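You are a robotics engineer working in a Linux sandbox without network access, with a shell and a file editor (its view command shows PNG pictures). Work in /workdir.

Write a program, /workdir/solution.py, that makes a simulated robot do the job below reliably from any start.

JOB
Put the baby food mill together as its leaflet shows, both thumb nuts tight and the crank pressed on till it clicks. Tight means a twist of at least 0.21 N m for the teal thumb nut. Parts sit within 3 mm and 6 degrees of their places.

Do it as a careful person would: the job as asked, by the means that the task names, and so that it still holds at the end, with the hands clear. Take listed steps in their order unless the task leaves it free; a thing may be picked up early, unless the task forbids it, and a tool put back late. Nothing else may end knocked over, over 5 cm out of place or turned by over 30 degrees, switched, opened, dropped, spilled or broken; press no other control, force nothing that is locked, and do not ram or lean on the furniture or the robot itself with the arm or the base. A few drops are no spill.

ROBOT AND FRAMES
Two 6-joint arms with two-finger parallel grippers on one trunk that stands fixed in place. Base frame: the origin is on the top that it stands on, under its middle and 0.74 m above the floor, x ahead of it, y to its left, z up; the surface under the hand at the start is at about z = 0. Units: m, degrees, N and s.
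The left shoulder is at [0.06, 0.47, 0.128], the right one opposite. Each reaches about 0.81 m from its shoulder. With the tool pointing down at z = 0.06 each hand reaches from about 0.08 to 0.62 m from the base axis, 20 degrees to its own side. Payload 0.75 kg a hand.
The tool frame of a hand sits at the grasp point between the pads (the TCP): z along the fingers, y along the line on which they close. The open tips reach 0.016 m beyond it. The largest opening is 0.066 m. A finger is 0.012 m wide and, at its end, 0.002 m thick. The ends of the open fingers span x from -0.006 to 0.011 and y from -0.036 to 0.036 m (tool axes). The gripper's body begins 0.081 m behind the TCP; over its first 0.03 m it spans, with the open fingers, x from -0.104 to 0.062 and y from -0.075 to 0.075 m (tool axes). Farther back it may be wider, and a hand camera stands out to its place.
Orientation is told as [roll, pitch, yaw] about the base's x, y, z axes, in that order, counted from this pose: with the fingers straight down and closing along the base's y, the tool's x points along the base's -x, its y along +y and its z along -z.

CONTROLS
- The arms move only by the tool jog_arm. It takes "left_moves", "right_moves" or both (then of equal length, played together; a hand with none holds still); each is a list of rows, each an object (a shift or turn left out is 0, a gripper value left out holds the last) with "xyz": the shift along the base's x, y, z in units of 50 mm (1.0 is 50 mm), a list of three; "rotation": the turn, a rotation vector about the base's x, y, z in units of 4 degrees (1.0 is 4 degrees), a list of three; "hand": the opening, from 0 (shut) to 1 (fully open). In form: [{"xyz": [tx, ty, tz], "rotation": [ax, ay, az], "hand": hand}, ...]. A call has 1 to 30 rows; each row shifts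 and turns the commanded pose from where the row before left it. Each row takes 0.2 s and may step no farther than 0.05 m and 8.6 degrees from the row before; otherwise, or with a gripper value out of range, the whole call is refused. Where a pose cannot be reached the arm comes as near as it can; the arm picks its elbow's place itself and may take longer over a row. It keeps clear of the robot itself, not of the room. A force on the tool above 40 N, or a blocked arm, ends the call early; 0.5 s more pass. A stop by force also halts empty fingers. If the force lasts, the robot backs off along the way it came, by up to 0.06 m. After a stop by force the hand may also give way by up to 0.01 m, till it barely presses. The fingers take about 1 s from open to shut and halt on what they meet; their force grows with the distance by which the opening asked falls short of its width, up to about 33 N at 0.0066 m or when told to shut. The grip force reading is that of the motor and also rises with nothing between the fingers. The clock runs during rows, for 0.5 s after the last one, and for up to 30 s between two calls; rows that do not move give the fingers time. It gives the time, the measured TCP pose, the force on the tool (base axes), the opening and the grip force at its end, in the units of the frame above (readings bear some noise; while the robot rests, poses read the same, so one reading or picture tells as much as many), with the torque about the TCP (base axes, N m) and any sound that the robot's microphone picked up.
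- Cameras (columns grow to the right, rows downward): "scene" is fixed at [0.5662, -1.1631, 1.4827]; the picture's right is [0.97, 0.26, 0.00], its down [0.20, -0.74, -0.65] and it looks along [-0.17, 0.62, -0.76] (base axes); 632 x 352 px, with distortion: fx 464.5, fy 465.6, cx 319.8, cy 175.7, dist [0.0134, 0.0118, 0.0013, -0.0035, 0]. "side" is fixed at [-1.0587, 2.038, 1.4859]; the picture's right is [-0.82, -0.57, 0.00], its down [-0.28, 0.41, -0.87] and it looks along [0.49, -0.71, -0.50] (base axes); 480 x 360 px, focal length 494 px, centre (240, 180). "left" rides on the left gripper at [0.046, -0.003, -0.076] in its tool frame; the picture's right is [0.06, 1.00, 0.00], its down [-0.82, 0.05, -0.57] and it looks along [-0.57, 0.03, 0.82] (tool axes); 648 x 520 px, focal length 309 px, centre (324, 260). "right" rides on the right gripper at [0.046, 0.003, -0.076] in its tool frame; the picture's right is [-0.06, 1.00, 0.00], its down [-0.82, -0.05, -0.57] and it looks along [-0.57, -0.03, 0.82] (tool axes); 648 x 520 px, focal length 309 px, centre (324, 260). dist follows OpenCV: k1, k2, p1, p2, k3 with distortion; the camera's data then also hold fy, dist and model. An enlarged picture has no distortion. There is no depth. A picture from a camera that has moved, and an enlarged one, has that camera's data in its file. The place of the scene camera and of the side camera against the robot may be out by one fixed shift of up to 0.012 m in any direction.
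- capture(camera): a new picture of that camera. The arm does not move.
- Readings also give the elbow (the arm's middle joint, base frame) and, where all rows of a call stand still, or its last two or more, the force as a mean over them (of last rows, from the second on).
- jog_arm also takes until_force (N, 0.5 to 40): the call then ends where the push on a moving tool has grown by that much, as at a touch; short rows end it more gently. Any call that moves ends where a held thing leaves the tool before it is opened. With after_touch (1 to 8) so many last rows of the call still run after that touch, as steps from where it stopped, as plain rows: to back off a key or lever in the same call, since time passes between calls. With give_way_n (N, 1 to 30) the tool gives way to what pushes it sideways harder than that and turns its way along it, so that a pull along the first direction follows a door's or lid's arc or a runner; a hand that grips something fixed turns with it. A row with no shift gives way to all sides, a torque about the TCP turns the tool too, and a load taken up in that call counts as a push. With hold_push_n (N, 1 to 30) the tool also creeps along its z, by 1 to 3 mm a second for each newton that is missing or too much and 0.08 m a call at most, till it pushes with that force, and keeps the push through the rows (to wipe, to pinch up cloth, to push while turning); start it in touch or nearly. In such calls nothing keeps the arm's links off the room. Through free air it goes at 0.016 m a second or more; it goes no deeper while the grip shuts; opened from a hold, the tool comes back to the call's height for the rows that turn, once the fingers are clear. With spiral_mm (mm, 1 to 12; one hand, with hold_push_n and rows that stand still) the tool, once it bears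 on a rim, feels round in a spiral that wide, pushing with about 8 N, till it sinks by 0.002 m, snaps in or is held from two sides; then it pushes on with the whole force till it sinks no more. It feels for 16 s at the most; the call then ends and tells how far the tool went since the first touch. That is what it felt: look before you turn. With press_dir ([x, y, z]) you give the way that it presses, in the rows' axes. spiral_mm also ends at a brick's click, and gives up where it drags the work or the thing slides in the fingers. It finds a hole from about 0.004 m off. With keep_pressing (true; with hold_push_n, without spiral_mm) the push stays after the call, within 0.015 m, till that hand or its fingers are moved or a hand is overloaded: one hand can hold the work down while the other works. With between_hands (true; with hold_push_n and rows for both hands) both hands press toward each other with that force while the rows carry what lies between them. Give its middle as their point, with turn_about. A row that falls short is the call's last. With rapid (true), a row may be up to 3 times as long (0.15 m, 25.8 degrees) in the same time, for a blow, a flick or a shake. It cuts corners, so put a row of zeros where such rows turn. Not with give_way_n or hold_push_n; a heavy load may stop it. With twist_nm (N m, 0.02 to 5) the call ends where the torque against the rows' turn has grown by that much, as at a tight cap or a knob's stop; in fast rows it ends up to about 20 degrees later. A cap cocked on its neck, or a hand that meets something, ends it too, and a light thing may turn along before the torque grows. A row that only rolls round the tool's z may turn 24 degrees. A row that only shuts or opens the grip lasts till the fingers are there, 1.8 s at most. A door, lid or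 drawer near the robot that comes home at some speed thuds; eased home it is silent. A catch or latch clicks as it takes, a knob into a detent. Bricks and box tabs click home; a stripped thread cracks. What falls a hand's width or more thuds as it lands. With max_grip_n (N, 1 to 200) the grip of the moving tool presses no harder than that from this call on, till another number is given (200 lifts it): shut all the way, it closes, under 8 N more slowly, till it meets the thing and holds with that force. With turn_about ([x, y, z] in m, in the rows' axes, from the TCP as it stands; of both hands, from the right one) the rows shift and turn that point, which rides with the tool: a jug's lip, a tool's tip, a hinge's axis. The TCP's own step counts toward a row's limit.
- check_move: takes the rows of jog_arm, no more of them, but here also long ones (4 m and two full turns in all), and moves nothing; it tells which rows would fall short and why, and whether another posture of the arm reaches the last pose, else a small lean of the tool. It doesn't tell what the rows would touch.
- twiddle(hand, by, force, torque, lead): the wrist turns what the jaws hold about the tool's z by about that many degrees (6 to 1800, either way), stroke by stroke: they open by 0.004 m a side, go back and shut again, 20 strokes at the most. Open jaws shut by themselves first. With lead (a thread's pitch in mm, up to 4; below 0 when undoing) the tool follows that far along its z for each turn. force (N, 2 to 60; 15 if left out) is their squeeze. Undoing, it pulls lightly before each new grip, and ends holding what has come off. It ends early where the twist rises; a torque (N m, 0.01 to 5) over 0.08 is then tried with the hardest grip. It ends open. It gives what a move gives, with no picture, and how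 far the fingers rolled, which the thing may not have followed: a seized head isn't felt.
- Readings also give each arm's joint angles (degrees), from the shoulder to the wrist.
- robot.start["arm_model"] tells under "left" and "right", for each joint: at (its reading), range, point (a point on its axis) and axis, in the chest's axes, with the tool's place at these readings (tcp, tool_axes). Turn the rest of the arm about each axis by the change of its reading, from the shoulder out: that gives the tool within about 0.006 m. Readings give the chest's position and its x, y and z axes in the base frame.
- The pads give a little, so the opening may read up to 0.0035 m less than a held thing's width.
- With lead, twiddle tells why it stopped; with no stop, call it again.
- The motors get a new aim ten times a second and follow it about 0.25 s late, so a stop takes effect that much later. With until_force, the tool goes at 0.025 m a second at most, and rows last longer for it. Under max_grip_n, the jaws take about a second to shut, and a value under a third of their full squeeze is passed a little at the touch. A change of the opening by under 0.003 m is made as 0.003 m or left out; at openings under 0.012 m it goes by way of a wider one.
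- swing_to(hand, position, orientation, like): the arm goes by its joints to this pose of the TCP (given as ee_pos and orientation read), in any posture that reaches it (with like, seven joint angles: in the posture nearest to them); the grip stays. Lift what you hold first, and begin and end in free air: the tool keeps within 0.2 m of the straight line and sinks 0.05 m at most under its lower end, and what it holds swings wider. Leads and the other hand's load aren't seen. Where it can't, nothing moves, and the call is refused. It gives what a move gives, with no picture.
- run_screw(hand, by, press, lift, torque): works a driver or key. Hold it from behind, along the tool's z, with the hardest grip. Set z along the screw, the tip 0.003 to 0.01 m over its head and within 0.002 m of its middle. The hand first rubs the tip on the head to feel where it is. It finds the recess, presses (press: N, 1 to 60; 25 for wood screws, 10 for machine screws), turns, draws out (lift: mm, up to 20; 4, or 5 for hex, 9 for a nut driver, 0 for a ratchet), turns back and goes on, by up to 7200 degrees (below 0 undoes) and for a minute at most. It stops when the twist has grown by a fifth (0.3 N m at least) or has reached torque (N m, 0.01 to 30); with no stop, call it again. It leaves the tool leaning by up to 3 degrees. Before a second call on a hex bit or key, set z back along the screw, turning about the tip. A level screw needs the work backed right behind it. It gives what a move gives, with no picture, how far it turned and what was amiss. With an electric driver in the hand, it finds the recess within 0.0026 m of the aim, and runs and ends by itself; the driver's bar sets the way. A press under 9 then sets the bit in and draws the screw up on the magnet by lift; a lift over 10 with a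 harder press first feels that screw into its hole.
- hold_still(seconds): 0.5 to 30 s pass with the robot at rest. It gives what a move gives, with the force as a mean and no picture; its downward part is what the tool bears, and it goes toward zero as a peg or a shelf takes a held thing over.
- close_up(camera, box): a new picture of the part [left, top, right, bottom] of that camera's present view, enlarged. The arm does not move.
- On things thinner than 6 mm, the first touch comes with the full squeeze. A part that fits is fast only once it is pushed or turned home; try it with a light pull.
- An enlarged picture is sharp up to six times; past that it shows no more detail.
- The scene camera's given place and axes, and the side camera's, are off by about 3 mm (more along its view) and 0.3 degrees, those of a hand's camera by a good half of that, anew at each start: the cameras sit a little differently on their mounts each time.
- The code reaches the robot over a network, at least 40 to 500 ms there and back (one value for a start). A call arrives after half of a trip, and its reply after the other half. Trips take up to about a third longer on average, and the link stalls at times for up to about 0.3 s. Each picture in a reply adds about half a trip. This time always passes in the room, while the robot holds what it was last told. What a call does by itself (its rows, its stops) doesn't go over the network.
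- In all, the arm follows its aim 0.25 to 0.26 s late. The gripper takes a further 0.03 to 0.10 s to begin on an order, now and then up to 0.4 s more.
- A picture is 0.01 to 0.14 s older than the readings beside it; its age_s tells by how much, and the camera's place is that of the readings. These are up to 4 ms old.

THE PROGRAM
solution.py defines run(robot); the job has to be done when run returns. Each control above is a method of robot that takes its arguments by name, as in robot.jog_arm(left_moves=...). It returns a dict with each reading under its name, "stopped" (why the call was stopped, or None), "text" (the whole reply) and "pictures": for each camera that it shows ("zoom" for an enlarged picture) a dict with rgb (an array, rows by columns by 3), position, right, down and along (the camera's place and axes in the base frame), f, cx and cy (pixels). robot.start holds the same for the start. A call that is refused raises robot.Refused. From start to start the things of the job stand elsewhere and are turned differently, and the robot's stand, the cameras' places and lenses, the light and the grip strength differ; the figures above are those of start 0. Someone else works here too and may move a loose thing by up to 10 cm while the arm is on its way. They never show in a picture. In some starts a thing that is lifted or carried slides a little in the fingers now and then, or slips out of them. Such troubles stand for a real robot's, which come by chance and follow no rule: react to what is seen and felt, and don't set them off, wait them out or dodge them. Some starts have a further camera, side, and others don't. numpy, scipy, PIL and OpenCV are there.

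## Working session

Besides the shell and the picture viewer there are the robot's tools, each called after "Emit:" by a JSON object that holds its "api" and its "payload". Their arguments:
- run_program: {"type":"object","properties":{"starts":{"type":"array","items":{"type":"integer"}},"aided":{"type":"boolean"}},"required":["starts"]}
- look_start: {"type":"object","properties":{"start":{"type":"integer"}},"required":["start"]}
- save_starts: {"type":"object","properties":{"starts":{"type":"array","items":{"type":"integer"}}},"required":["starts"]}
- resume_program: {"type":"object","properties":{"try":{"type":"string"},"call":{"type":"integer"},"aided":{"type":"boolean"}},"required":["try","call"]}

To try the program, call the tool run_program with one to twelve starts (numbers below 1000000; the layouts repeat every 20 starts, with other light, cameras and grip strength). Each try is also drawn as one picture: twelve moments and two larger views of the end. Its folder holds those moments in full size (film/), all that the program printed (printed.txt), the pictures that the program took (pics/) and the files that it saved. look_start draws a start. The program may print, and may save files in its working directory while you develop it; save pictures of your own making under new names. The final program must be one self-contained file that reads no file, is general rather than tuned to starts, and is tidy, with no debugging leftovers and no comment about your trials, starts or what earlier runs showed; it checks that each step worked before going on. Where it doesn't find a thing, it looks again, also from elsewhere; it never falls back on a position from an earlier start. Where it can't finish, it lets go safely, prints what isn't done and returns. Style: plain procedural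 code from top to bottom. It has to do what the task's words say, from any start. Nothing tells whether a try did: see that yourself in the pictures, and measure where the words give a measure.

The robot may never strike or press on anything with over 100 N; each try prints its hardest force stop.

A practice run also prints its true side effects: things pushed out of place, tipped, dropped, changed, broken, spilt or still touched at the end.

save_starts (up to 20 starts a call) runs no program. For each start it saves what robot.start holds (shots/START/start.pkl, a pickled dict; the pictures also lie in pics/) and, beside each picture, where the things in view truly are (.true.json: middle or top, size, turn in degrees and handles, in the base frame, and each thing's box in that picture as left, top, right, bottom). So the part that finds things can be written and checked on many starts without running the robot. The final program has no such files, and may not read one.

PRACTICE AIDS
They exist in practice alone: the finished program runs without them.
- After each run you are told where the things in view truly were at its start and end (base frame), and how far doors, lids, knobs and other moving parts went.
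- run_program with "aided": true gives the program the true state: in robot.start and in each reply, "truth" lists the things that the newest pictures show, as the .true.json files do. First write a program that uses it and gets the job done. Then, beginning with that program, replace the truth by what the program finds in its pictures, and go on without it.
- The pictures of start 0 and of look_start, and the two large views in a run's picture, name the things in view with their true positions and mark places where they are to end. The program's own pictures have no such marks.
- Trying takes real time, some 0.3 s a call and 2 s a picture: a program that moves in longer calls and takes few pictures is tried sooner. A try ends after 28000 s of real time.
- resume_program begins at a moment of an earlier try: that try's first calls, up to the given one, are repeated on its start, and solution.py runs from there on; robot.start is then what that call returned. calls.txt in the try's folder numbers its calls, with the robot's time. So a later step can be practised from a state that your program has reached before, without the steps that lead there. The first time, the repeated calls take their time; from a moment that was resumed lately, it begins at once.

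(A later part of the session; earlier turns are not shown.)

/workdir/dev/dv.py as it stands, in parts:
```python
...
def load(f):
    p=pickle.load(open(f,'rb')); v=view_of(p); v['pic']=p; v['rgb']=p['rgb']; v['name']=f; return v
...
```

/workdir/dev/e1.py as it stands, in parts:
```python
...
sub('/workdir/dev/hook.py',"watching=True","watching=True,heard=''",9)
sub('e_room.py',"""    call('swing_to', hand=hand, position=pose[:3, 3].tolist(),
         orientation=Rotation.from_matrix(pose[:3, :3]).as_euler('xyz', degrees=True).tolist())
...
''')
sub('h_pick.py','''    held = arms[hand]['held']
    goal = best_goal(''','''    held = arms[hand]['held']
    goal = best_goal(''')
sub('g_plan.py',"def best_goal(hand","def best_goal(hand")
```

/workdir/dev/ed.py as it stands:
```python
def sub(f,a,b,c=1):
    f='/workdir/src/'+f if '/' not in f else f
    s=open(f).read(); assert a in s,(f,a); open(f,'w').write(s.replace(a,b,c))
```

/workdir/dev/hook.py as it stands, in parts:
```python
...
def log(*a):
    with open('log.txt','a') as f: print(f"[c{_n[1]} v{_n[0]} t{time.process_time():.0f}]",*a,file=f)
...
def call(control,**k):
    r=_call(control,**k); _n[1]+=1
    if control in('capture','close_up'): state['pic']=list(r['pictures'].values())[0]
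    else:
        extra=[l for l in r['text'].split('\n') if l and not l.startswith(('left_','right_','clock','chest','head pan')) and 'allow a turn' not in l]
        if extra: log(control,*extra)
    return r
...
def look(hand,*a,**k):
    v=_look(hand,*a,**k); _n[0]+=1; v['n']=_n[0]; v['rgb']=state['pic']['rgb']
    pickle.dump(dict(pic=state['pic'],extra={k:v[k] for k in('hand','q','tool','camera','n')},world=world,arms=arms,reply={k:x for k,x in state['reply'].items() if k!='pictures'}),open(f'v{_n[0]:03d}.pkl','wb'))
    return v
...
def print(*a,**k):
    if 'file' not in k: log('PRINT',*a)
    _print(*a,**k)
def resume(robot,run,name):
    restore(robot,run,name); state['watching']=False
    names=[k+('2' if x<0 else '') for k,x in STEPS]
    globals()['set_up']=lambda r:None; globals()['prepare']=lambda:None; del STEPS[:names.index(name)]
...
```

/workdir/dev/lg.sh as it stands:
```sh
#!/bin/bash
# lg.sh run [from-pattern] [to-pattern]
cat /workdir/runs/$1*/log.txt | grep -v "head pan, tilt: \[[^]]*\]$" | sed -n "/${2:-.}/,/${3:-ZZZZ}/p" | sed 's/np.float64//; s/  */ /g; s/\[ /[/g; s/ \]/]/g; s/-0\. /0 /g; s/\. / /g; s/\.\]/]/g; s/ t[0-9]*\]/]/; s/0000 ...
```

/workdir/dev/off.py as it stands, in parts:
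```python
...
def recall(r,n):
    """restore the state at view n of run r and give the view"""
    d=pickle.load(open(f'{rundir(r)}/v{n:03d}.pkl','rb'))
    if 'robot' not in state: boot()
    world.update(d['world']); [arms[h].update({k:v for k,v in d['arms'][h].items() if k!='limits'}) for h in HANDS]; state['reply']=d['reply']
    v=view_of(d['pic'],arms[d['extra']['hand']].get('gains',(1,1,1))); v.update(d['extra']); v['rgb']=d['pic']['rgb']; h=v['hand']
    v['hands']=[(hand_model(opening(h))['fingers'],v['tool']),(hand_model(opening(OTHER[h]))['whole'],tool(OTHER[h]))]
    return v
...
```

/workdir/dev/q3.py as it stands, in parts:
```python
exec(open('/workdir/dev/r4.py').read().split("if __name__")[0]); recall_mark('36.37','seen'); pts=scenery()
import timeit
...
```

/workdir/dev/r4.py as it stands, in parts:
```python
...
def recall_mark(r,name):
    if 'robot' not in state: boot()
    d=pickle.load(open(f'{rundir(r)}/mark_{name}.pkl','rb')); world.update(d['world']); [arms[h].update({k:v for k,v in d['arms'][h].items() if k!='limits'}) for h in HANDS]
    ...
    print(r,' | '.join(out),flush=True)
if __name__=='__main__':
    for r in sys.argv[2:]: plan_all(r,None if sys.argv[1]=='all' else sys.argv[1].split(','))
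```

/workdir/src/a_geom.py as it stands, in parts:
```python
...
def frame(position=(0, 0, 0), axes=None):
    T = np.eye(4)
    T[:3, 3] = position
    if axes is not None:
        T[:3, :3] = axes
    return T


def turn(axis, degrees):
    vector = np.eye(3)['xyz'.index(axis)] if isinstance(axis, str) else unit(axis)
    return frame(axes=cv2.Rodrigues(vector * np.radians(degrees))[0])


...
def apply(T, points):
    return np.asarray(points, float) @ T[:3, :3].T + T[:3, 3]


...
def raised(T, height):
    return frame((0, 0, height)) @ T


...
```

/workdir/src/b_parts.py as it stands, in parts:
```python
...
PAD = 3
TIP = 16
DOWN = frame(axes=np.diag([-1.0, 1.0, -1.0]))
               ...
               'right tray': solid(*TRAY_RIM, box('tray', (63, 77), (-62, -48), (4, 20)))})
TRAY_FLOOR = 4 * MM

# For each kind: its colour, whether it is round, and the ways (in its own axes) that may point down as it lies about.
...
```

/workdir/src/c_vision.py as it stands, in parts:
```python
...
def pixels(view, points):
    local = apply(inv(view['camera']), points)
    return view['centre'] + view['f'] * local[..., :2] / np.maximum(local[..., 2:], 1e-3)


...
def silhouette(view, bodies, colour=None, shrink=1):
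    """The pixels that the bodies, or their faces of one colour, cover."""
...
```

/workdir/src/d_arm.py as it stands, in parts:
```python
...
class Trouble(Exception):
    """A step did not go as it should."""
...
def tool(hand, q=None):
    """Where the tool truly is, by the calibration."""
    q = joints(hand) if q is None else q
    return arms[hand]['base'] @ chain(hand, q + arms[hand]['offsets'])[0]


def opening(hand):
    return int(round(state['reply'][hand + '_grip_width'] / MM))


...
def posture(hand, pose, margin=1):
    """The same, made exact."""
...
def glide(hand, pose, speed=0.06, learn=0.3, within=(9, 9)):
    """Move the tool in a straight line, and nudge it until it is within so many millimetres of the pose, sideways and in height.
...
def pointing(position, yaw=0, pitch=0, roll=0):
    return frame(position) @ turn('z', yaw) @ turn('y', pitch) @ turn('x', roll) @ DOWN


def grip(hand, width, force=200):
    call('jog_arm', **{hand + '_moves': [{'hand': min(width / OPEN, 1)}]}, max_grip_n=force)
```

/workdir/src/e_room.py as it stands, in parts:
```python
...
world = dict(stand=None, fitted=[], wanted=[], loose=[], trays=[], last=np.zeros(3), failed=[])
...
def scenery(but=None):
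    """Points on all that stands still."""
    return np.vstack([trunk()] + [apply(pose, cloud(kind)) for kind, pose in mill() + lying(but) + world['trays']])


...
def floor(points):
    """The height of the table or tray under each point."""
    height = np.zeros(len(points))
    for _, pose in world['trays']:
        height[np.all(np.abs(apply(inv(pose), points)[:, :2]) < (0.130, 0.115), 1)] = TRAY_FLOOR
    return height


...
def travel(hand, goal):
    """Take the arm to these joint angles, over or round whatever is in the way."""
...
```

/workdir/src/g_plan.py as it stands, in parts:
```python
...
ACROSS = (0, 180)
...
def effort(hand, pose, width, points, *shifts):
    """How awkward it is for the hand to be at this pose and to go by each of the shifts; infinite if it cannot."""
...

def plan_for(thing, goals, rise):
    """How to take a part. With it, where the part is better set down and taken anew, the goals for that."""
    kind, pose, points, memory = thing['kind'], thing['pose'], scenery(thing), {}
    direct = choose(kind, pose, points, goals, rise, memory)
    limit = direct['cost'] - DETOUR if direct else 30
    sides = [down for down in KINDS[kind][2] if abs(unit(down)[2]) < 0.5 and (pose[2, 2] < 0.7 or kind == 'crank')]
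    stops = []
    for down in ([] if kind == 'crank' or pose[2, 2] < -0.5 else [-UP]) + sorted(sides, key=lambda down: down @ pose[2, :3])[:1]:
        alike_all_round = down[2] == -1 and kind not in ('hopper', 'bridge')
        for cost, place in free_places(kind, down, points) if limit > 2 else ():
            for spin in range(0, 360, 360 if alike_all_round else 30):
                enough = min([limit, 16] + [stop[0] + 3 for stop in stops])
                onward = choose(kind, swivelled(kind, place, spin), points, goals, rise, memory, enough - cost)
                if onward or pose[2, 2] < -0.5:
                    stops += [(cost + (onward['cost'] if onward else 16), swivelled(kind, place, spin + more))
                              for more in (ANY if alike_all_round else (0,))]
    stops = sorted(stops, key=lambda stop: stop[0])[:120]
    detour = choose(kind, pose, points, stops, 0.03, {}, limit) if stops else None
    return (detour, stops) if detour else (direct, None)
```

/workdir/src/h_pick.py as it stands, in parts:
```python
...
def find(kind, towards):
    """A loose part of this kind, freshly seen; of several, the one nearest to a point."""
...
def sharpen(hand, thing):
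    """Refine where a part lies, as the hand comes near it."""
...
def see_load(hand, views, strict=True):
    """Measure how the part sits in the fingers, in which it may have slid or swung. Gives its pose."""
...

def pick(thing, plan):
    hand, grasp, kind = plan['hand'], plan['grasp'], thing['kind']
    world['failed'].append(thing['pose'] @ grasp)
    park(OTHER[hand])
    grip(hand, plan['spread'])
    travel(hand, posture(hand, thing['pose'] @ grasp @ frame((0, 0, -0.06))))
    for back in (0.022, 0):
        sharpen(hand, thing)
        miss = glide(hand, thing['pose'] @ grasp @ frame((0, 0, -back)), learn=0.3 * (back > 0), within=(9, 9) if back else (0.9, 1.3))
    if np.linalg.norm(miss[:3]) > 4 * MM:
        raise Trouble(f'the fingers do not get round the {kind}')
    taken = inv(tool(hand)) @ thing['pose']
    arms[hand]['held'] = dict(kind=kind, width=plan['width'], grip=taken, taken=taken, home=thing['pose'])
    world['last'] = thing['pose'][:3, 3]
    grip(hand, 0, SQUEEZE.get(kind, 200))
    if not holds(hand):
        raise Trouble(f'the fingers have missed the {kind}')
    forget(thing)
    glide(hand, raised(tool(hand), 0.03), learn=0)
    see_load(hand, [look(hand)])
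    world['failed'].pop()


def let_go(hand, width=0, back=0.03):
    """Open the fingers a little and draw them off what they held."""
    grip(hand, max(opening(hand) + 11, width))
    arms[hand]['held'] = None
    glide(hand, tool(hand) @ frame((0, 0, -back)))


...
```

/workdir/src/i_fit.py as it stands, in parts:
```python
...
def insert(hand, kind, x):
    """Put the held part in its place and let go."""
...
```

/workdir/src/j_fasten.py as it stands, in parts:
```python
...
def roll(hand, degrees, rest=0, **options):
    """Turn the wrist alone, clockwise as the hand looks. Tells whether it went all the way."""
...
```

View /workdir/dev/m.png

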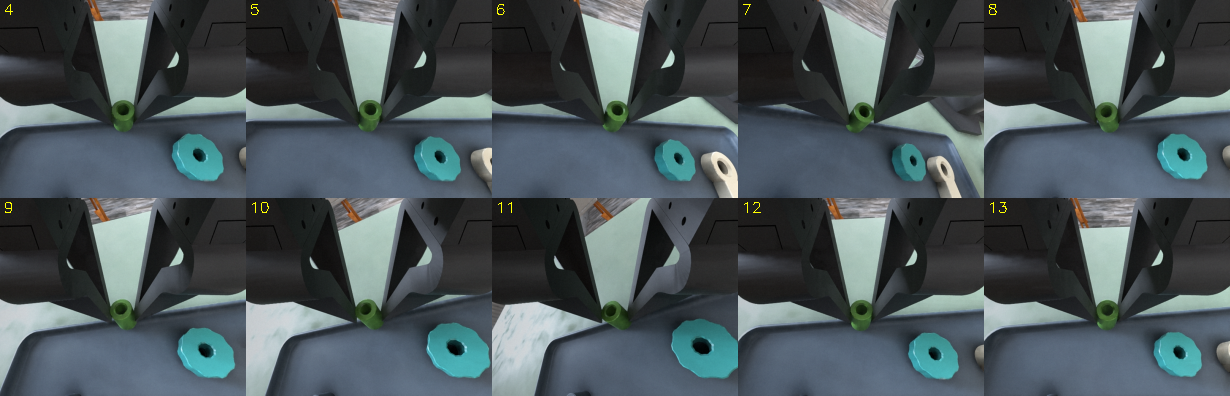

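```bash
cd /workdir && cat > solution.py <<'E'
exec(open('/workdir/dev/hook.py').read())
def truth(tag):
    r=state['robot'].capture(camera='right')
    log(tag,[(t['name'].split()[-1],(np.array(t['centre'])*1000).round().tolist(),t['yaw'],t['tilt']) for t in r['truth'] if 'sleeve' in t['name'] or 'paddle tray' in t['name']],state['reply']['right_wrist_force'],state['reply']['right_wrist_torque'],opening('right'))
def run(robot):
    resume(robot,'038_start42','sleeve'); h='right'
    th=find('sleeve',np.zeros(3)); c=th['pose'][:3,3]
    at=pointing(c+UP*(3+16)*MM,0)@frame((-PAD*MM,0,0))
    grip(h,38); travel(h,posture(h,raised(at,0.05))); sharpen(h,th); glide(h,raised(at,0.02)); sharpen(h,th); c=th['pose'][:3,3]
    at=pointing(c+UP*(3+16)*MM,0)@frame((-PAD*MM,0,0)); glide(h,at,within=(0.9,1.3)); grip(h,0); truth('gripped'); look(h)
    at=tool(h)
    for a in (12,24,36,0):
        piv=frame(c+np.array([0,0.009,0]))
        glide(h,piv@turn('x',-a)@inv(piv)@at,learn=0); truth(f'rock {a}'); look(h)
    glide(h,raised(at,0.012),learn=0); truth('lift'); look(h)
    glide(h,at,learn=0)
    for a in (15,-30,15):
        roll(h,a); truth(f'twist {a}')
    glide(h,raised(at,0.012),learn=0); truth('lift'); look(h)
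E
```

```text
(no output)
```

Emit:
{"api": "resume_program", "payload": {"try": "038_start42", "call": 191, "aided": true}}

```text
start 42: the program ran to its end; ended at 315 s after 37 calls; force stops 0; side effects: mill spacer is still touched; picture: runs/042_start42/film.png
truly, at the start (base frame, m): food mill stand middle [0.245, 0.02, 0.077], turned -90.0 degrees; green catch cup middle [0.22, 0.22, 0.028], turned -90.0 degrees; orange mill hopper middle [0.367, 0.338, 0.033], turned -85.0 degrees; sieve disc middle [0.358, -0.204, 0.013], turned 136.0 degrees; yellow mill paddle middle [0.434, -0.373, 0.038], turned -102.0 degrees; green spacer sleeve middle [0.311, -0.348, 0.017], turned 45.0 degrees; cream mill bridge middle [0.21, -0.235, 0.01], turned -90.0 degrees; teal thumb nut middle [0.073, -0.293, 0.008], turned 34.0 degrees; teal thumb nut middle [0.261, -0.315, 0.012], turned 170.0 degrees; red mill crank middle [0.21, 0.38, 0.017], turned 91.0 degrees; paddle tray middle [0.285, -0.235, 0.01], turned -90.0 degrees; food mill leaflet middle [0.546, 0.174, 0.133], turned -89.0 degrees; hopper tray middle [0.285, 0.275, 0.01], turned -90.0 degrees
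truly, at the end (base frame, m): food mill stand middle [0.245, 0.02, 0.077], turned -90.0 degrees; green catch cup middle [0.245, 0.02, 0.042], turned -93.0 degrees; orange mill hopper middle [0.245, 0.02, 0.101], turned -90.0 degrees; sieve disc middle [0.245, 0.021, 0.088], turned 173.0 degrees; yellow mill paddle middle [0.244, 0.021, 0.121], turned -89.0 degrees; green spacer sleeve middle [0.306, -0.349, 0.026], turned 62.0 degrees; cream mill bridge middle [0.176, -0.271, 0.014], turned -73.0 degrees; teal thumb nut middle [0.073, -0.293, 0.008], turned 34.0 degrees; teal thumb nut middle [0.249, -0.332, 0.018], turned -173.0 degrees; red mill crank middle [0.21, 0.38, 0.017], turned 91.0 degrees; paddle tray middle [0.248, -0.248, 0.015], turned -73.0 degrees; hopper tray middle [0.285, 0.275, 0.01], turned -90.0 degrees; food mill leaflet middle [0.546, 0.174, 0.133], turned -89.0 degrees
```

```bash
cd /workdir && W=220 bash dev/lg.sh 042 | grep -E "rock|lift|gripped|twist"
```

```text
[c201 v3] gripped [('sleeve', [311.0, -348.0, 17.0], 45.0, 0), ('tray', [285.0, -234.0, 10.0], -90.0, 0)] [1.1, 1.0, 0.6] [-0.02, 0.02, 0.02] 17
[c203 v4] rock 12 [('sleeve', [311.0, -345.0, 21.0], 45.0, 3), ('tray', [285.0, -232.0, 12.0], -90.0, 1)] [-0.9, -1.4, 0.5] [0.77, -0.04, -0.05] 18
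[c205 v5] rock 24 [('sleeve', [311.0, -343.0, 22.0], 45.0, 4), ('tray', [285.0, -230.0, 12.0], -90.0, 1)] [0.1, -0.9, 2.3] [0.96, 0.04, -0.1] 22
[c207 v6] rock 36 [('sleeve', [312.0, -341.0, 19.0], 45.0, 3), ('tray', [285.0, -228.0, 11.0], -90.0, 0)] [0.5, -1.0, 3.3] [0.95, 0.05, -0.02] 26
[c209 v7] rock 0 [('sleeve', [311.0, -346.0, 18.0], 45.0, 1), ('tray', [285.0, -232.0, 10.0], -90.0, 0)] [0.8, 1.3, 1.2] [-0.18, -0.07, 0.04] 17
[c211 v8] lift [('sleeve', [308.0, -349.0, 25.0], 44.0, 1), ('tray', [283.0, -235.0, 14.0], -91.0, 2)] [0.7, -0.2, -5.2] [-0.19, -0.13, -0.03] 17
[c214 v9] twist 15 [('sleeve', [310.0, -347.0, 18.0], 35.0, 1), ('tray', [303.0, -231.0, 10.0], -100.0, 0)] [-1.9, -0.6, -0.1] [0.0, 0.02, 0.17] 17
[c215 v9] twist -30 [('sleeve', [310.0, -350.0, 18.0], 63.0, 0), ('tray', [250.0, -250.0, 10.0], -72.0, 0)] [0.1, 0.2, 1.4] [-0.09, 0.03, -0.14] 17
[c216 v9] twist 15 [('sleeve', [308.0, -348.0, 18.0], 61.0, 0), ('tray', [252.0, -247.0, 10.0], -74.0, 0)] [0.1, -0.9, 0.7] [0.01, -0.03, 0.02] 16
[c217 v9] lift [('sleeve', [306.0, -349.0, 25.0], 62.0, 1), ('tray', [248.0, -248.0, 15.0], -73.0, 2)] [0.5, 1.4, -3.7] [-0.18, -0.09, 0.0] 16
```

```bash
cd /workdir && python - <<'E'
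s=open('solution.py').read()
s=s[:s.index('    at=pointing')]+'''    at=pointing(c+UP*(7+16)*MM,-90)@frame((-PAD*MM,0,0))
    grip(h,38); travel(h,posture(h,raised(at,0.05))); sharpen(h,th); glide(h,raised(at,0.02)); sharpen(h,th); c=th['pose'][:3,3]
    at=pointing(c+UP*(6+16)*MM,-90)@frame((-PAD*MM,0,0)); glide(h,at,within=(0.9,1.3)); grip(h,0); truth('gripped'); look(h)
    at=tool(h); print(at[2,3],c)
    for a in (10,20,30,40,48,30,15,0,-15,-30,0):
        piv=frame(c+np.array([np.sign(a)*0.005,0,0.005]))
        glide(h,raised(piv@turn('y',a)@inv(piv)@at,-0.002),0.03,learn=0); truth(f'rock {a}'); look(h)
    glide(h,raised(at,0.015),learn=0); truth('lift'); look(h)
'''
open('solution.py','w').write(s)
E
```

```text
(no output)
```

Emit:
{"api": "resume_program", "payload": {"try": "038_start42", "call": 191, "aided": true}}

```text
start 42: the program crashed; ended at 320 s after 41 calls; force stops 0; side effects: mill spacer is still touched; picture: runs/043_start42/film.png
truly, at the start (base frame, m): food mill stand middle [0.245, 0.02, 0.077], turned -90.0 degrees; green catch cup middle [0.22, 0.22, 0.028], turned -90.0 degrees; orange mill hopper middle [0.367, 0.338, 0.033], turned -85.0 degrees; sieve disc middle [0.358, -0.204, 0.013], turned 136.0 degrees; yellow mill paddle middle [0.434, -0.373, 0.038], turned -102.0 degrees; green spacer sleeve middle [0.311, -0.348, 0.017], turned 45.0 degrees; cream mill bridge middle [0.21, -0.235, 0.01], turned -90.0 degrees; teal thumb nut middle [0.073, -0.293, 0.008], turned 34.0 degrees; teal thumb nut middle [0.261, -0.315, 0.012], turned 170.0 degrees; red mill crank middle [0.21, 0.38, 0.017], turned 91.0 degrees; paddle tray middle [0.285, -0.235, 0.01], turned -90.0 degrees; food mill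 leaflet middle [0.546, 0.174, 0.133], turned -89.0 degrees; hopper tray middle [0.285, 0.275, 0.01], turned -90.0 degrees
truly, at the end (base frame, m): food mill stand middle [0.245, 0.02, 0.077], turned -90.0 degrees; green catch cup middle [0.245, 0.02, 0.042], turned -93.0 degrees; orange mill hopper middle [0.245, 0.02, 0.101], turned -90.0 degrees; sieve disc middle [0.245, 0.021, 0.088], turned 173.0 degrees; yellow mill paddle middle [0.244, 0.021, 0.121], turned -89.0 degrees; green spacer sleeve middle [0.316, -0.347, 0.018], turned 46.0 degrees; cream mill bridge middle [0.213, -0.234, 0.01], turned -90.0 degrees; teal thumb nut middle [0.073, -0.293, 0.008], turned 34.0 degrees; teal thumb nut middle [0.265, -0.314, 0.012], turned 170.0 degrees; red mill crank middle [0.21, 0.38, 0.017], turned 91.0 degrees; paddle tray middle [0.288, -0.234, 0.01], turned -90.0 degrees; hopper tray middle [0.285, 0.275, 0.01], turned -90.0 degrees; food mill leaflet middle [0.546, 0.174, 0.133], turned -89.0 degrees
0.02813241803661276 [ 0.32 -0.35  0.  ]
Traceback (most recent call last):
  File "solution.py", line 14, in run
    glide(h,raised(piv@turn('y',a)@inv(piv)@at,-0.002),0.03,learn=0); truth(f'rock {a}'); look(h)
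    ~~~~~^^^^^^^^^^^^^^^^^^^^^^^^^^^^^^^^^^^^^^^^^^^^^^^^^^^^^^^^^^^
  File "<string>", line 25, in g
  File "/workdir/src/d_arm.py", line 166, in glide
    raise Trouble(f'the {hand} arm is at the end of its reach')
<run_path>.Trouble: the right arm is at the end of its reach
```

```bash
cd /workdir && W=220 bash dev/lg.sh 043 | grep -E "rock|lift|gripped|twist|PRINT|stop"
```

```text
[c203 v3] gripped [('sleeve', [312.0, -348.0, 17.0], 45.0, 0), ('tray', [285.0, -235.0, 10.0], -90.0, 0)] [-0.8, 0.0, -0.8] [0.07, -0.05, -0.01] 17
[c204 v4] PRINT 0.02813241803661276 [0.32 -0.35 0]
[c205 v4] rock 10 [('sleeve', [314.0, -348.0, 18.0], 45.0, 2), ('tray', [287.0, -234.0, 10.0], -90.0, 0)] [-1.1, -0.6, 1.0] [0.0, -0.5, 0.05] 18
[c207 v5] rock 20 [('sleeve', [315.0, -347.0, 18.0], 45.0, 4), ('tray', [288.0, -234.0, 10.0], -90.0, 0)] [0.0, -0.7, 9.8] [0.07, -0.39, 0.03] 20
[c209 v6] rock 30 [('sleeve', [316.0, -347.0, 18.0], 45.0, 7), ('tray', [288.0, -234.0, 10.0], -90.0, 0)] [-2.0, -0.8, 12.7] [0.03, -0.36, 0.01] 21
[c211 v7] rock 40 [('sleeve', [316.0, -347.0, 18.0], 46.0, 10), ('tray', [288.0, -234.0, 10.0], -90.0, 0)] [0.0, -0.2, 15.3] [0.07, -0.17, -0.02] 22
[c213 v8] rock 48 [('sleeve', [316.0, -347.0, 18.0], 46.0, 11), ('tray', [288.0, -234.0, 10.0], -90.0, 0)] [0.7, -1.0, 16.2] [0.08, -0.18, -0.02] 22
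[c215 v9] rock 30 [('sleeve', [316.0, -347.0, 18.0], 46.0, 11), ('tray', [288.0, -234.0, 10.0], -90.0, 0)] [-0.8, -2.0, 22.2] [0.13, 0.13, -0.02] 18
[c217 v10] rock 15 [('sleeve', [316.0, -347.0, 18.0], 46.0, 11), ('tray', [288.0, -234.0, 10.0], -90.0, 0)] [-1.5, -1.9, 23.0] [0.05, 0.02, 0.01] 17
[c219 v11] rock 0 [('sleeve', [316.0, -347.0, 18.0], 46.0, 9), ('tray', [288.0, -234.0, 10.0], -90.0, 0)] [-1.9, -2.0, 21.7] [0.08, 0.4, -0.06] 18
[c221 v12] rock -15 [('sleeve', [316.0, -347.0, 18.0], 46.0, 7), ('tray', [288.0, -234.0, 10.0], -90.0, 0)] [-4.3, -2.5, 22.2] [0.06, 0.24, -0.11] 20
```

```bash
cd /workdir && python - <<'E'
s=open('solution.py').read()
s=s[:s.index('    for a in (10,20')]+'''    for a in (8,12,16,20,24,28,32,36,40,44,25,15,8,4,0,-4,-8):
        piv=frame(c+np.array([0.009,0,0.006]))
        glide(h,piv@turn('y',a)@inv(piv)@at,0.03,learn=0); call('hold_still',seconds=6); truth(f'rock {a}'); look(h)
    glide(h,raised(at,0.02),learn=0); truth('lift'); look(h)
'''
open('solution.py','w').write(s)
E
```

```text
(no output)
```

Emit:
{"api": "resume_program", "payload": {"try": "038_start42", "call": 191, "aided": true}}

```text
start 42: the program ran to its end; ended at 443 s after 86 calls; force stops 0; side effects: mill spacer is still touched; picture: runs/044_start42/film.png
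truly, at the start (base frame, m): food mill stand middle [0.245, 0.02, 0.077], turned -90.0 degrees; green catch cup middle [0.22, 0.22, 0.028], turned -90.0 degrees; orange mill hopper middle [0.367, 0.338, 0.033], turned -85.0 degrees; sieve disc middle [0.358, -0.204, 0.013], turned 136.0 degrees; yellow mill paddle middle [0.434, -0.373, 0.038], turned -102.0 degrees; green spacer sleeve middle [0.311, -0.348, 0.017], turned 45.0 degrees; cream mill bridge middle [0.21, -0.235, 0.01], turned -90.0 degrees; teal thumb nut middle [0.073, -0.293, 0.008], turned 34.0 degrees; teal thumb nut middle [0.261, -0.315, 0.012], turned 170.0 degrees; red mill crank middle [0.21, 0.38, 0.017], turned 91.0 degrees; paddle tray middle [0.285, -0.235, 0.01], turned -90.0 degrees; food mill leaflet middle [0.546, 0.174, 0.133], turned -89.0 degrees; hopper tray middle [0.285, 0.275, 0.01], turned -90.0 degrees
truly, at the end (base frame, m): food mill stand middle [0.245, 0.02, 0.077], turned -90.0 degrees; green catch cup middle [0.245, 0.02, 0.042], turned -93.0 degrees; orange mill hopper middle [0.245, 0.02, 0.101], turned -90.0 degrees; sieve disc middle [0.245, 0.021, 0.088], turned 173.0 degrees; yellow mill paddle middle [0.244, 0.021, 0.121], turned -89.0 degrees; green spacer sleeve middle [0.312, -0.348, 0.044], turned 49.0 degrees; cream mill bridge middle [0.213, -0.234, 0.01], turned -90.0 degrees; teal thumb nut middle [0.073, -0.293, 0.008], turned 34.0 degrees; teal thumb nut middle [0.264, -0.314, 0.012], turned 170.0 degrees; red mill crank middle [0.21, 0.38, 0.017], turned 91.0 degrees; paddle tray middle [0.287, -0.233, 0.01], turned -90.0 degrees; hopper tray middle [0.285, 0.275, 0.01], turned -90.0 degrees; food mill leaflet middle [0.546, 0.174, 0.133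], turned -89.0 degrees
0.02817110010066444 [ 0.32 -0.35  0.  ]
```

```bash
cd /workdir && W=220 bash dev/lg.sh 044 | grep -E "rock|lift|gripped|twist|PRINT|stop"
```

```text
[c204 v3] gripped [('sleeve', [313.0, -347.0, 17.0], 45.0, 0), ('tray', [287.0, -234.0, 10.0], -90.0, 0)] [-3.5, -1.5, 12.1] [0.05, -0.03, 0.02] 17
[c205 v4] PRINT 0.02817110010066444 [0.32 -0.35 0]
[c207 v4] rock 8 [('sleeve', [314.0, -347.0, 18.0], 45.0, 4), ('tray', [288.0, -233.0, 10.0], -90.0, 0)] [0.3, 0.1, -0.6] [0.06, -0.06, 0.04] 17
[c210 v5] rock 12 [('sleeve', [314.0, -347.0, 18.0], 45.0, 8), ('tray', [288.0, -234.0, 10.0], -90.0, 0)] [-1.0, -1.4, -0.7] [0.03, -0.1, -0.01] 17
[c213 v6] rock 16 [('sleeve', [315.0, -347.0, 18.0], 45.0, 11), ('tray', [288.0, -233.0, 10.0], -90.0, 0)] [-1.5, -1.1, -1.4] [-0.04, -0.19, 0.02] 17
[c216 v7] rock 20 [('sleeve', [315.0, -347.0, 18.0], 46.0, 14), ('tray', [288.0, -234.0, 10.0], -90.0, 0)] [1.4, 0.9, 1.5] [-0.03, -0.16, 0.03] 18
[c219 v8] rock 24 [('sleeve', [316.0, -347.0, 18.0], 46.0, 18), ('tray', [288.0, -234.0, 10.0], -90.0, 0)] [-2.2, -0.7, 0.2] [0.0, -0.27, 0.03] 18
[c222 v9] rock 28 [('sleeve', [316.0, -347.0, 19.0], 47.0, 21), ('tray', [288.0, -234.0, 10.0], -90.0, 0)] [0.0, -0.1, -0.5] [0.02, -0.17, 0.0] 18
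[c225 v10] rock 32 [('sleeve', [316.0, -347.0, 19.0], 48.0, 24), ('tray', [288.0, -234.0, 10.0], -90.0, 0)] [0.0, 0.5, -0.1] [0.02, -0.15, 0.03] 18
[c228 v11] rock 36 [('sleeve', [317.0, -348.0, 19.0], 53.0, 33), ('tray', [285.0, -234.0, 10.0], -90.0, 0)] [-0.2, 0.0, 0.3] [-0.09, -0.02, -0.07] 17
[c231 v12] rock 40 [('sleeve', [317.0, -348.0, 20.0], 54.0, 37), ('tray', [285.0, -234.0, 10.0], -90.0, 0)] [-0.2, -0.6, 2.0] [-0.07, -0.08, -0.04] 17
[c234 v13] rock 44 [('sleeve', [317.0, -348.0, 20.0], 55.0, 41), ('tray', [285.0, -234.0, 10.0], -90.0, 0)] [-2.1, -0.4, 0.9] [-0.05, -0.07, -0.06] 17
[c237 v14] rock 25 [('sleeve', [315.0, -348.0, 20.0], 49.0, 28), ('tray', [285.0, -234.0, 10.0], -90.0, 0)] [0.0, 0.9, 7.0] [0.01, 0.32, -0.07] 17
[c240 v15] rock 15 [('sleeve', [314.0, -348.0, 21.0], 48.0, 23), ('tray', [285.0, -234.0, 10.0], -90.0, 0)] [-1.6, -0.5, 6.8] [0.02, 0.31, 0.0] 18
[c243 v16] rock 8 [('sleeve', [314.0, -347.0, 22.0], 46.0, 17), ('tray', [285.0, -234.0, 10.0], -90.0, 0)] [-1.6, -1.3, 11.5] [0.01, 0.46, 0.0] 18
[c246 v17] rock 4 [('sleeve', [313.0, -347.0, 23.0], 45.0, 12), ('tray', [286.0, -234.0, 10.0], -90.0, 0)] [-2.8, 0.0, 8.3] [-0.03, 0.36, 0.02] 18
[c249 v18] rock 0 [('sleeve', [313.0, -347.0, 24.0], 45.0, 6), ('tray', [287.0, -234.0, 10.0], -90.0, 0)] [-3.4, -0.5, 8.1] [-0.03, 0.26, 0.01] 18
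[c252 v19] rock -4 [('sleeve', [312.0, -347.0, 26.0], 49.0, 6), ('tray', [287.0, -234.0, 10.0], -90.0, 0)] [-0.5, 0.2, 1.1] [0.01, 0.09, 0.01] 17
[c255 v20] rock -8 [('sleeve', [313.0, -347.0, 26.0], 50.0, 9), ('tray', [287.0, -233.0, 10.0], -90.0, 0)] [0.4, 1.1, 4.1] [0.0, 0.1, -0.02] 17
[c257 v21] lift [('sleeve', [312.0, -348.0, 44.0], 49.0, 1), ('tray', [287.0, -233.0, 10.0], -90.0, 0)] [-0.1, -0.1, -0.3] [-0.01, -0.03, 0.0] 17
```

```bash
cd /workdir && cat > dev/u4.py <<'E'
exec(open('/workdir/dev/off.py').read())
import json
for d in sorted(glob.glob('/workdir/runs/03[68]_*')):
    s=int(d.split('start')[1]); f=glob.glob(d+'/mark_seen.pkl')+glob.glob(d+'/mark_cup.pkl')
    if not f: continue
    w=pickle.load(open(f[0],'rb'))['world']
    tr=json.load(open(f'/workdir/shots/{s%20}/pics/000_scene.true.json')); tr=tr if isinstance(tr,list) else tr['things']
    T={t['name']:np.array(t['centre'])*1000 for t in tr}
    sl=max([t for t in w['loose'] if t['kind']=='sleeve'],key=lambda t:t['score'],default=None)
    out=[]
    for k,p in w['trays']:
        n='hopper tray' if k[0]=='l' else 'paddle tray'
        if n in T: out+=[k[0],(p[:2,3]*1000-T[n][:2]-(w['stand'][:2,3]*1000-T['food mill stand'][:2])).round(),round(np.degrees(np.arctan2(p[1,0],p[0,0])))]
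        if k[0]=='r' and sl: out+=['sleeve to rim',round(((np.abs(apply(inv(p),sl['pose'][:3,3]))[:2]-(0.128,0.113))*1000).max(),1)]
    print(s,*out)
E
python dev/u4.py
```

```text
22 r [-0.  3.] 0 sleeve to rim 1.9 l [-2. -1.] 0
23 r [16. -9.] -1 sleeve to rim -14.6 l [-2.  1.] 0
27 r [-8. 12.] 2 sleeve to rim -59.9 l [-0. -0.] 0
28 r [-3.  3.] 0 sleeve to rim 31.7 l [ 1. -1.] 0
29 r [ 4. -3.] -1 sleeve to rim -22.8 l [-0.  1.] 0
30 r [-0.  3.] 0 sleeve to rim -55.7 l [ 2. -1.] 0
32 r [ 2. -1.] -1 sleeve to rim 40.1 l [0. 1.] 0
34 r [ 4. -1.] 0 sleeve to rim -44.7 l [-2.  1.] 0
35 r [-10.  10.] 0 sleeve to rim -10.6 l [0. 0.] 0
37 r [ 1. -1.] 0 sleeve to rim -71.6 l [-1.  1.] 0
38 r [-5.  2.] 0 sleeve to rim -36.1 l [ 3. -0.] -1
39 r [15. -8.] -1 sleeve to rim 35.9 l [-5.  2.] 1
41 l [ 2. -1.] 0 r [-0. -1.] 0 sleeve to rim -22.6
42 l [-1. -0.] 0 r [3. 2.] 0 sleeve to rim 2.8
43 l [-1.  1.] 0 r [5. 1.] 0 sleeve to rim -15.0
44 l [ 5. -1.] 0 r [-3.  1.] -1 sleeve to rim -53.8
47 l [-1.  1.] 0 r [ 1. -1.] 0 sleeve to rim -59.7
48 l [0. 1.] 0 r [-2.  1.] 0 sleeve to rim 32.3
49 l [0. 1.] 0 r [0. 1.] 0 sleeve to rim -22.5
50 l [ 2. -0.] 0 r [-0. -0.] 0 sleeve to rim -53.6
52 l [ 2. -1.] 0 r [0. 1.] 0 sleeve to rim 41.0
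53 l [ 1. -1.] 0 r [-2. -1.] 0 sleeve to rim -101.3
55 l [-0.  0.] 0 r [-4.  0.] 0 sleeve to rim -11.3
57 l [-1. -0.] 0 r [ 1. -0.] 0 sleeve to rim -73.7
```

```bash
cd /workdir && cat > dev/u3.py <<'E'
import sys; sys.path.insert(0,'/workdir/dev')
from ed import sub
sub('g_plan.py','''def plan_for(thing, goals, rise):
    """How to take a part. With it, where the part is better set down and taken anew, the goals for that."""
    kind, pose, points, memory = thing['kind'], thing['pose'], scenery(thing), {}
''','''def rim_under(thing):
    """Where a sleeve stands astride a tray's rim, on which it wedges: a frame at its foot, with x along the rim and y outwards."""
    for _, tray in world['trays'] if thing['kind'] == 'sleeve' and thing['pose'][2, 2] > 0.7 else ():
        x, y, _ = apply(inv(tray), thing['pose'][:3, 3])
        beyond = np.array([y, -x, -y, x]) - np.tile(TRAY_HALF[::-1] - 2 * MM, 2)
        if abs(beyond.max()) < 8 * MM:
            return frame(thing['pose'][:3, 3], (tray @ turn('z', 90 * beyond.argmax()))[:3, :3])
    return None


def plan_rocking(thing, rim, points):
    """A grasp along the rim, with the sways that lever first one wall of the sleeve off it and then the other."""
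    best = dict(cost=np.inf)
    for hand, way, bearing, tilt in product(HANDS, ACROSS, (90, -90), (0, 20, -20)):
        at = rim @ frame((0, 0, 8 * MM)) @ turn('z', bearing) @ turn('y', tilt) @ DOWN @ frame((-PAD * MM, 0, -TIP * MM))
        edge = rim @ turn('z', way) @ frame((9 * MM, 0, 0))
        sways = [raised(edge @ turn('y', lean) @ inv(edge), max(0, 18 - lean) * back * 0.3 * MM)
                 for back, leans in enumerate((range(8, 41, 4), (28, 20, 14, 8, 3, -2, -6))) for lean in leans]
        cost = abs(tilt) / 10 + sum(effort(hand, raised(pose, 6 * MM), 38, points, 0.03 * UP) for pose in (at, sways[8] @ at, sways[-1] @ at))
        if cost < best['cost']:
            best = dict(cost=cost, hand=hand, grasp=inv(thing['pose']) @ at, width=18, spread=38, sways=sways, rim=rim)
    return best if 'hand' in best else None


def plan_for(thing, goals, rise):
    """How to take a part. With it, where the part is better set down and taken anew, the goals for that."""
    kind, pose, points, memory = thing['kind'], thing['pose'], scenery(thing), {}
    if rim_under(thing) is not None:
        return plan_rocking(thing, rim_under(thing), points), None
''')
sub('b_parts.py','TRAY_FLOOR = 4 * MM\n','TRAY_HALF = np.array([130, 115]) * MM\nTRAY_FLOOR = 4 * MM\n')
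sub('e_room.py','< (0.130, 0.115), 1)','< TRAY_HALF, 1)')
sub('f_survey.py','< (0.130, 0.115), 1)','< TRAY_HALF, 1)')
sub('h_pick.py','''def pick(thing, plan):''','''def work_loose(hand, plan):
    """Rock the held part slowly off the rim, and see that the tray stays behind as it is lifted."""
    gripped = tool(hand)
    for sway in plan['sways']:
        glide(hand, sway @ gripped, 0.03, 0)
        call('hold_still', seconds=7)
    glide(hand, raised(gripped, 0.03), learn=0)
    view = look(hand)
    beside = [[(x * MM, y * MM, 0) for x in (-24, -20, -16, 16, 20, 24)] for y in (-8, 8)]
    spots = pixels(view, apply(view['tool'] @ inv(gripped) @ plan['rim'], beside)).astype(np.float32)
    inside, outside = cv2.remap(view['maps'][COLOURS.index('tray')], spots, None, cv2.INTER_LINEAR).mean(1)
    if inside - outside > 0.5:
        glide(hand, gripped, learn=0)
        let_go(hand)
        raise Trouble('the sleeve is still wedged on the tray')
    arms[hand]['held']['grip'] = inv(tool(hand)) @ raised(tool(hand) @ arms[hand]['held']['grip'], 2 * MM)


def pick(thing, plan):''')
sub('h_pick.py','''    glide(hand, raised(tool(hand), 0.03), learn=0)
    see_load(hand, [look(hand)])
    world['failed'].pop()''','''    if 'sways' in plan:
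        work_loose(hand, plan)
    else:
        glide(hand, raised(tool(hand), 0.03), learn=0)
    see_load(hand, [look(hand)])
    world['failed'].pop()''')
E
python dev/u3.py; cat > dev/u1.py <<'E'
exec(open('/workdir/dev/r4.py').read().split("if __name__")[0])
recall_mark('38.42','sleeve'); th=[t for t in world['loose'] if t['kind']=='sleeve'][0]
p,_=plan_for(th,[],0); print(p['cost'],p['hand'],(th['pose']@p['grasp']).round(3),p['rim'].round(3),p['sways'][8].round(2))
for r,n,g in (('41.42',13,4),('43.42',4,4),('44.42',21,4)):
    v=recall(r,g); g=v['tool']; v=recall(r,n); rim=p['rim'].copy(); rim[2,3]=0.005
    beside = [[(x * MM, y * MM, 0) for x in (-24, -20, -16, 16, 20, 24)] for y in (-8, 8)]
    spots = pixels(v, apply(v['tool'] @ inv(g) @ rim, beside)).astype(np.float32)
    print(cv2.remap(v['maps'][COLOURS.index('tray')], spots, None, cv2.INTER_LINEAR))
E
python dev/u1.py
cat > solution.py <<'E'
exec(open('/workdir/dev/hook.py').read())
_r=run
def run(robot):
    resume(robot,'038_start42','sleeve'); del STEPS[1:]; _r(robot)
E
```

```text
Traceback (most recent call last):
  File "/workdir/dev/u1.py", line 3, in <module>
    p,_=plan_for(th,[],0); print(p['cost'],p['hand'],(th['pose']@p['grasp']).round(3),p['rim'].round(3),p['sways'][8].round(2))
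                                 ~^^^^^^^^
TypeError: 'NoneType' object is not subscriptable
```

Emit:
{"api": "resume_program", "payload": {"try": "038_start42", "call": 191}}

```text
start 42: the program ran to its end; ended at 356 s after 74 calls; force stops 0; side effects: none; picture: runs/045_start42/film.png
truly, at the start (base frame, m): food mill stand middle [0.245, 0.02, 0.077], turned -90.0 degrees; green catch cup middle [0.22, 0.22, 0.028], turned -90.0 degrees; orange mill hopper middle [0.367, 0.338, 0.033], turned -85.0 degrees; sieve disc middle [0.358, -0.204, 0.013], turned 136.0 degrees; yellow mill paddle middle [0.434, -0.373, 0.038], turned -102.0 degrees; green spacer sleeve middle [0.311, -0.348, 0.017], turned 45.0 degrees; cream mill bridge middle [0.21, -0.235, 0.01], turned -90.0 degrees; teal thumb nut middle [0.073, -0.293, 0.008], turned 34.0 degrees; teal thumb nut middle [0.261, -0.315, 0.012], turned 170.0 degrees; red mill crank middle [0.21, 0.38, 0.017], turned 91.0 degrees; paddle tray middle [0.285, -0.235, 0.01], turned -90.0 degrees; food mill leaflet middle [0.546, 0.174, 0.133], turned -89.0 degrees; hopper tray middle [0.285, 0.275, 0.01], turned -90.0 degrees
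truly, at the end (base frame, m): food mill stand middle [0.245, 0.02, 0.077], turned -90.0 degrees; green catch cup middle [0.245, 0.02, 0.042], turned -93.0 degrees; orange mill hopper middle [0.245, 0.02, 0.101], turned -90.0 degrees; sieve disc middle [0.245, 0.021, 0.088], turned 173.0 degrees; yellow mill paddle middle [0.244, 0.021, 0.121], turned -89.0 degrees; green spacer sleeve middle [0.311, -0.348, 0.017], turned 45.0 degrees; cream mill bridge middle [0.21, -0.235, 0.01], turned -90.0 degrees; teal thumb nut middle [0.073, -0.293, 0.008], turned 34.0 degrees; teal thumb nut middle [0.261, -0.315, 0.012], turned 170.0 degrees; red mill crank middle [0.21, 0.38, 0.017], turned 91.0 degrees; hopper tray middle [0.285, 0.275, 0.01], turned -90.0 degrees; paddle tray middle [0.285, -0.235, 0.01], turned -90.0 degrees; food mill leaflet middle [0.546, 0.174, 0.133], turned -89.0 degrees
Trying again: no hand finds a way to take the sleeve.
Trying again: no hand finds a way to take the sleeve.
Trying again: no hand finds a way to take the sleeve.
Trying again: no hand finds a way to take the sleeve.
Trying again: no hand finds a way to take the sleeve.
Trying again: no hand finds a way to take the sleeve.
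Trying again: no hand finds a way to take the sleeve.
Trying again: no hand finds a way to take the sleeve.
Trying again: no hand finds a way to take the sleeve.
Giving up: the sleeve could not be put in its place. Not done: sleeve.
```

```bash
cd /workdir && bash dev/lg.sh 045 | grep -v register | head -70
```

```text
[c191 v0] MARK sleeve
[c194 v1] inspect sleeve True 0.87 [316 -347 18] up [0 0 1]
[c194 v1] plan_for sleeve direct None
[c196 v2] inspect sleeve True 0.85 [316 -347 18] up [0 0 1]
[c196 v2] plan_for sleeve direct None
[c198 v3] inspect sleeve True 0.85 [316 -347 17] up [0 0 1]
[c198 v3] plan_for sleeve direct None
[c200 v4] inspect sleeve True 0.85 [316 -347 17] up [0 0 1]
[c200 v4] plan_for sleeve direct None
[c200 v4] PRINT Trying again: no hand finds a way to take the sleeve.
[c202 v5] inspect sleeve True 0.84 [316 -347 17] up [0 0 1]
[c202 v5] plan_for sleeve direct None
[c204 v6] inspect sleeve True 0.85 [316 -347 17] up [0 0 1]
[c204 v6] plan_for sleeve direct None
[c206 v7] inspect sleeve True 0.85 [317 -347 18] up [0 0 1]
[c206 v7] plan_for sleeve direct None
[c208 v8] inspect sleeve True 0.85 [317 -347 18] up [0 0 1]
[c208 v8] plan_for sleeve direct None
[c208 v8] PRINT Trying again: no hand finds a way to take the sleeve.
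[c210 v9] inspect sleeve True 0.84 [316 -347 18] up [0 0 1]
[c210 v9] plan_for sleeve direct None
[c212 v10] inspect sleeve True 0.85 [316 -347 18] up [0 0 1]
[c212 v10] plan_for sleeve direct None
[c214 v11] inspect sleeve True 0.85 [316 -347 17] up [0 0 1]
[c214 v11] plan_for sleeve direct None
[c216 v12] inspect sleeve True 0.84 [316 -347 17] up [0 0 1]
[c216 v12] plan_for sleeve direct None
[c216 v12] PRINT Trying again: no hand finds a way to take the sleeve.
[c218 v13] inspect sleeve True 0.86 [316 -347 17] up [0 0 1]
[c218 v13] plan_for sleeve direct None
[c220 v14] inspect sleeve True 0.85 [316 -347 18] up [0 0 1]
[c220 v14] plan_for sleeve direct None
[c222 v15] inspect sleeve True 0.85 [316 -348 17] up [0 0 1]
[c222 v15] plan_for sleeve direct None
[c224 v16] inspect sleeve True 0.86 [316 -347 18] up [0 0 1]
[c224 v16] plan_for sleeve direct None
[c224 v16] PRINT Trying again: no hand finds a way to take the sleeve.
[c226 v17] inspect sleeve True 0.85 [316 -347 18] up [0 0 1]
[c226 v17] plan_for sleeve direct None
[c228 v18] inspect sleeve True 0.84 [316 -347 17] up [0 0 1]
[c228 v18] plan_for sleeve direct None
[c230 v19] inspect sleeve True 0.85 [316 -347 18] up [0 0 1]
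[c230 v19] plan_for sleeve direct None
[c232 v20] inspect sleeve True 0.84 [316 -347 18] up [0 0 1]
[c232 v20] plan_for sleeve direct None
[c232 v20] PRINT Trying again: no hand finds a way to take the sleeve.
[c234 v21] inspect sleeve True 0.85 [316 -347 17] up [0 0 1]
[c234 v21] plan_for sleeve direct None
[c236 v22] inspect sleeve True 0.84 [316 -347 17] up [0 0 1]
[c236 v22] plan_for sleeve direct None
[c238 v23] inspect sleeve True 0.85 [317 -347 17] up [0 0 1]
[c238 v23] plan_for sleeve direct None
[c240 v24] inspect sleeve True 0.87 [316 -347 18] up [0 0 1]
[c240 v24] plan_for sleeve direct None
[c240 v24] PRINT Trying again: no hand finds a way to take the sleeve.
[c242 v25] inspect sleeve True 0.86 [316 -347 17] up [0 0 1]
[c242 v25] plan_for sleeve direct None
[c244 v26] inspect sleeve True 0.85 [316 -347 18] up [0 0 1]
[c244 v26] plan_for sleeve direct None
[c246 v27] inspect sleeve True 0.85 [316 -347 18] up [0 0 1]
[c246 v27] plan_for sleeve direct None
[c248 v28] inspect sleeve True 0.84 [316 -347 18] up [0 0 1]
[c248 v28] plan_for sleeve direct None
[c248 v28] PRINT Trying again: no hand finds a way to take the sleeve.
[c250 v29] inspect sleeve True 0.84 [316 -347 18] up [0 0 1]
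[c250 v29] plan_for sleeve direct None
[c252 v30] inspect sleeve True 0.85 [316 -347 18] up [0 0 1]
[c252 v30] plan_for sleeve direct None
[c254 v31] inspect sleeve True 0.85 [316 -347 18] up [0 0 1]
[c254 v31] plan_for sleeve direct None
```

```bash
cd /workdir && python - <<'E'
import sys; sys.path.insert(0,'/workdir/dev')
from ed import sub
sub('g_plan.py','''sum(effort(hand, raised(pose, 6 * MM), 38, points, 0.03 * UP) for pose in (at, sways[8] @ at, sways[-1] @ at))''','''sum(effort(hand, raised(pose, 6 * MM), width, points, 0.03 * UP)
                                    for pose, width in ((at, 38), (sways[8] @ at, 18), (sways[-1] @ at, 18)))''')
E
python dev/u1.py
```

```text
2.8961652749716085 right [[-0.   -1.   -0.    0.32]
 [-1.    0.    0.   -0.34]
 [ 0.   -0.   -1.    0.03]
 [ 0.    0.    0.    1.  ]] [[-1.   -0.    0.    0.32]
 [ 0.   -1.    0.   -0.35]
 [ 0.    0.    1.    0.  ]
 [ 0.    0.    0.    1.  ]] [[ 0.77  0.    0.64  0.07]
 [ 0.    1.   -0.    0.  ]
 [-0.64  0.    0.77  0.21]
 [ 0.    0.    0.    1.  ]]
[[1.   1.   1.   1.   1.   1.  ]
 [1.   1.   0.   0.04 0.94 1.  ]]
[[1.   1.   1.   1.   1.   1.  ]
 [1.   1.   0.   0.29 1.   1.  ]]
[[1.   1.   1.   1.   1.   1.  ]
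 [1.   1.   0.   0.09 0.92 1.  ]]
```

```bash
cd /workdir && sed -i 's/beside = .*/beside = [[(x * MM, y * MM, 4*MM) for x in (-65, -55, -45, -35, 35, 45, 55,65)] for y in (-8, 8)]/' dev/u1.py && cat >> dev/u1.py <<'E'
    print(cv2.remap(silhouette(v,v['hands']), spots, None, cv2.INTER_NEAREST))
    im=v['rgb'].copy(); [cv2.circle(im,tuple(map(int,s)),3,(255,0,0)) for s in spots.reshape(-1,2)]; ims=globals().get('ims',[])+[im[::-1,::-1,::-1][100:420]]
cv2.imwrite('dev/m.png',cv2.resize(np.hstack(ims),None,fx=.6,fy=.6))
E
python dev/u1.py | tail -12
```

```text
[[1.   1.   1.   1.   1.   1.   1.   1.  ]
 [0.   0.   0.   1.   0.87 0.   0.   0.  ]]
[[0 0 0 0 0 0 0 0]
 [0 0 0 1 1 0 0 0]]
[[1.   1.   1.   1.   1.   1.   1.   1.  ]
 [0.   0.   0.   0.94 1.   0.   0.   0.  ]]
[[0 0 0 0 0 0 0 0]
 [0 0 0 1 1 0 0 0]]
[[1.   1.   1.   1.   1.   1.   1.   1.  ]
 [0.12 0.   0.   1.   1.   0.   0.   0.  ]]
[[0 0 0 0 0 0 0 0]
 [0 0 0 1 1 1 0 0]]
```

View /workdir/dev/m.png

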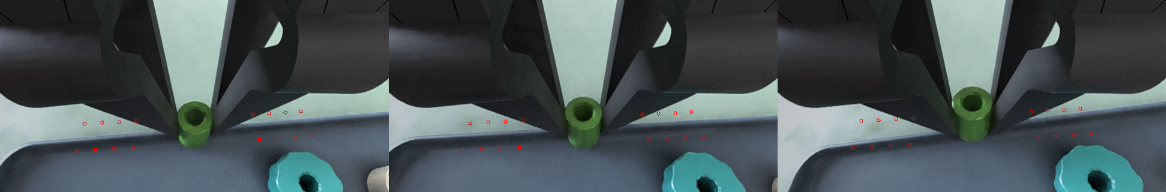

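```bash
cd /workdir && python - <<'E'
import sys; sys.path.insert(0,'/workdir/dev')
from ed import sub
sub('h_pick.py','glide(hand, raised(gripped, 0.03), learn=0)','glide(hand, raised(gripped, 0.04), learn=0)')
sub('h_pick.py','[[(x * MM, y * MM, 0) for x in (-24, -20, -16, 16, 20, 24)] for y in (-8, 8)]','[[(x * MM, y * MM, 4 * MM) for x in (-65, -55, -45, 45, 55, 65)] for y in (-6, 8)]')
sub('h_pick.py','inside - outside > 0.5','inside - outside > 0.6')
E
```

```text
(no output)
```

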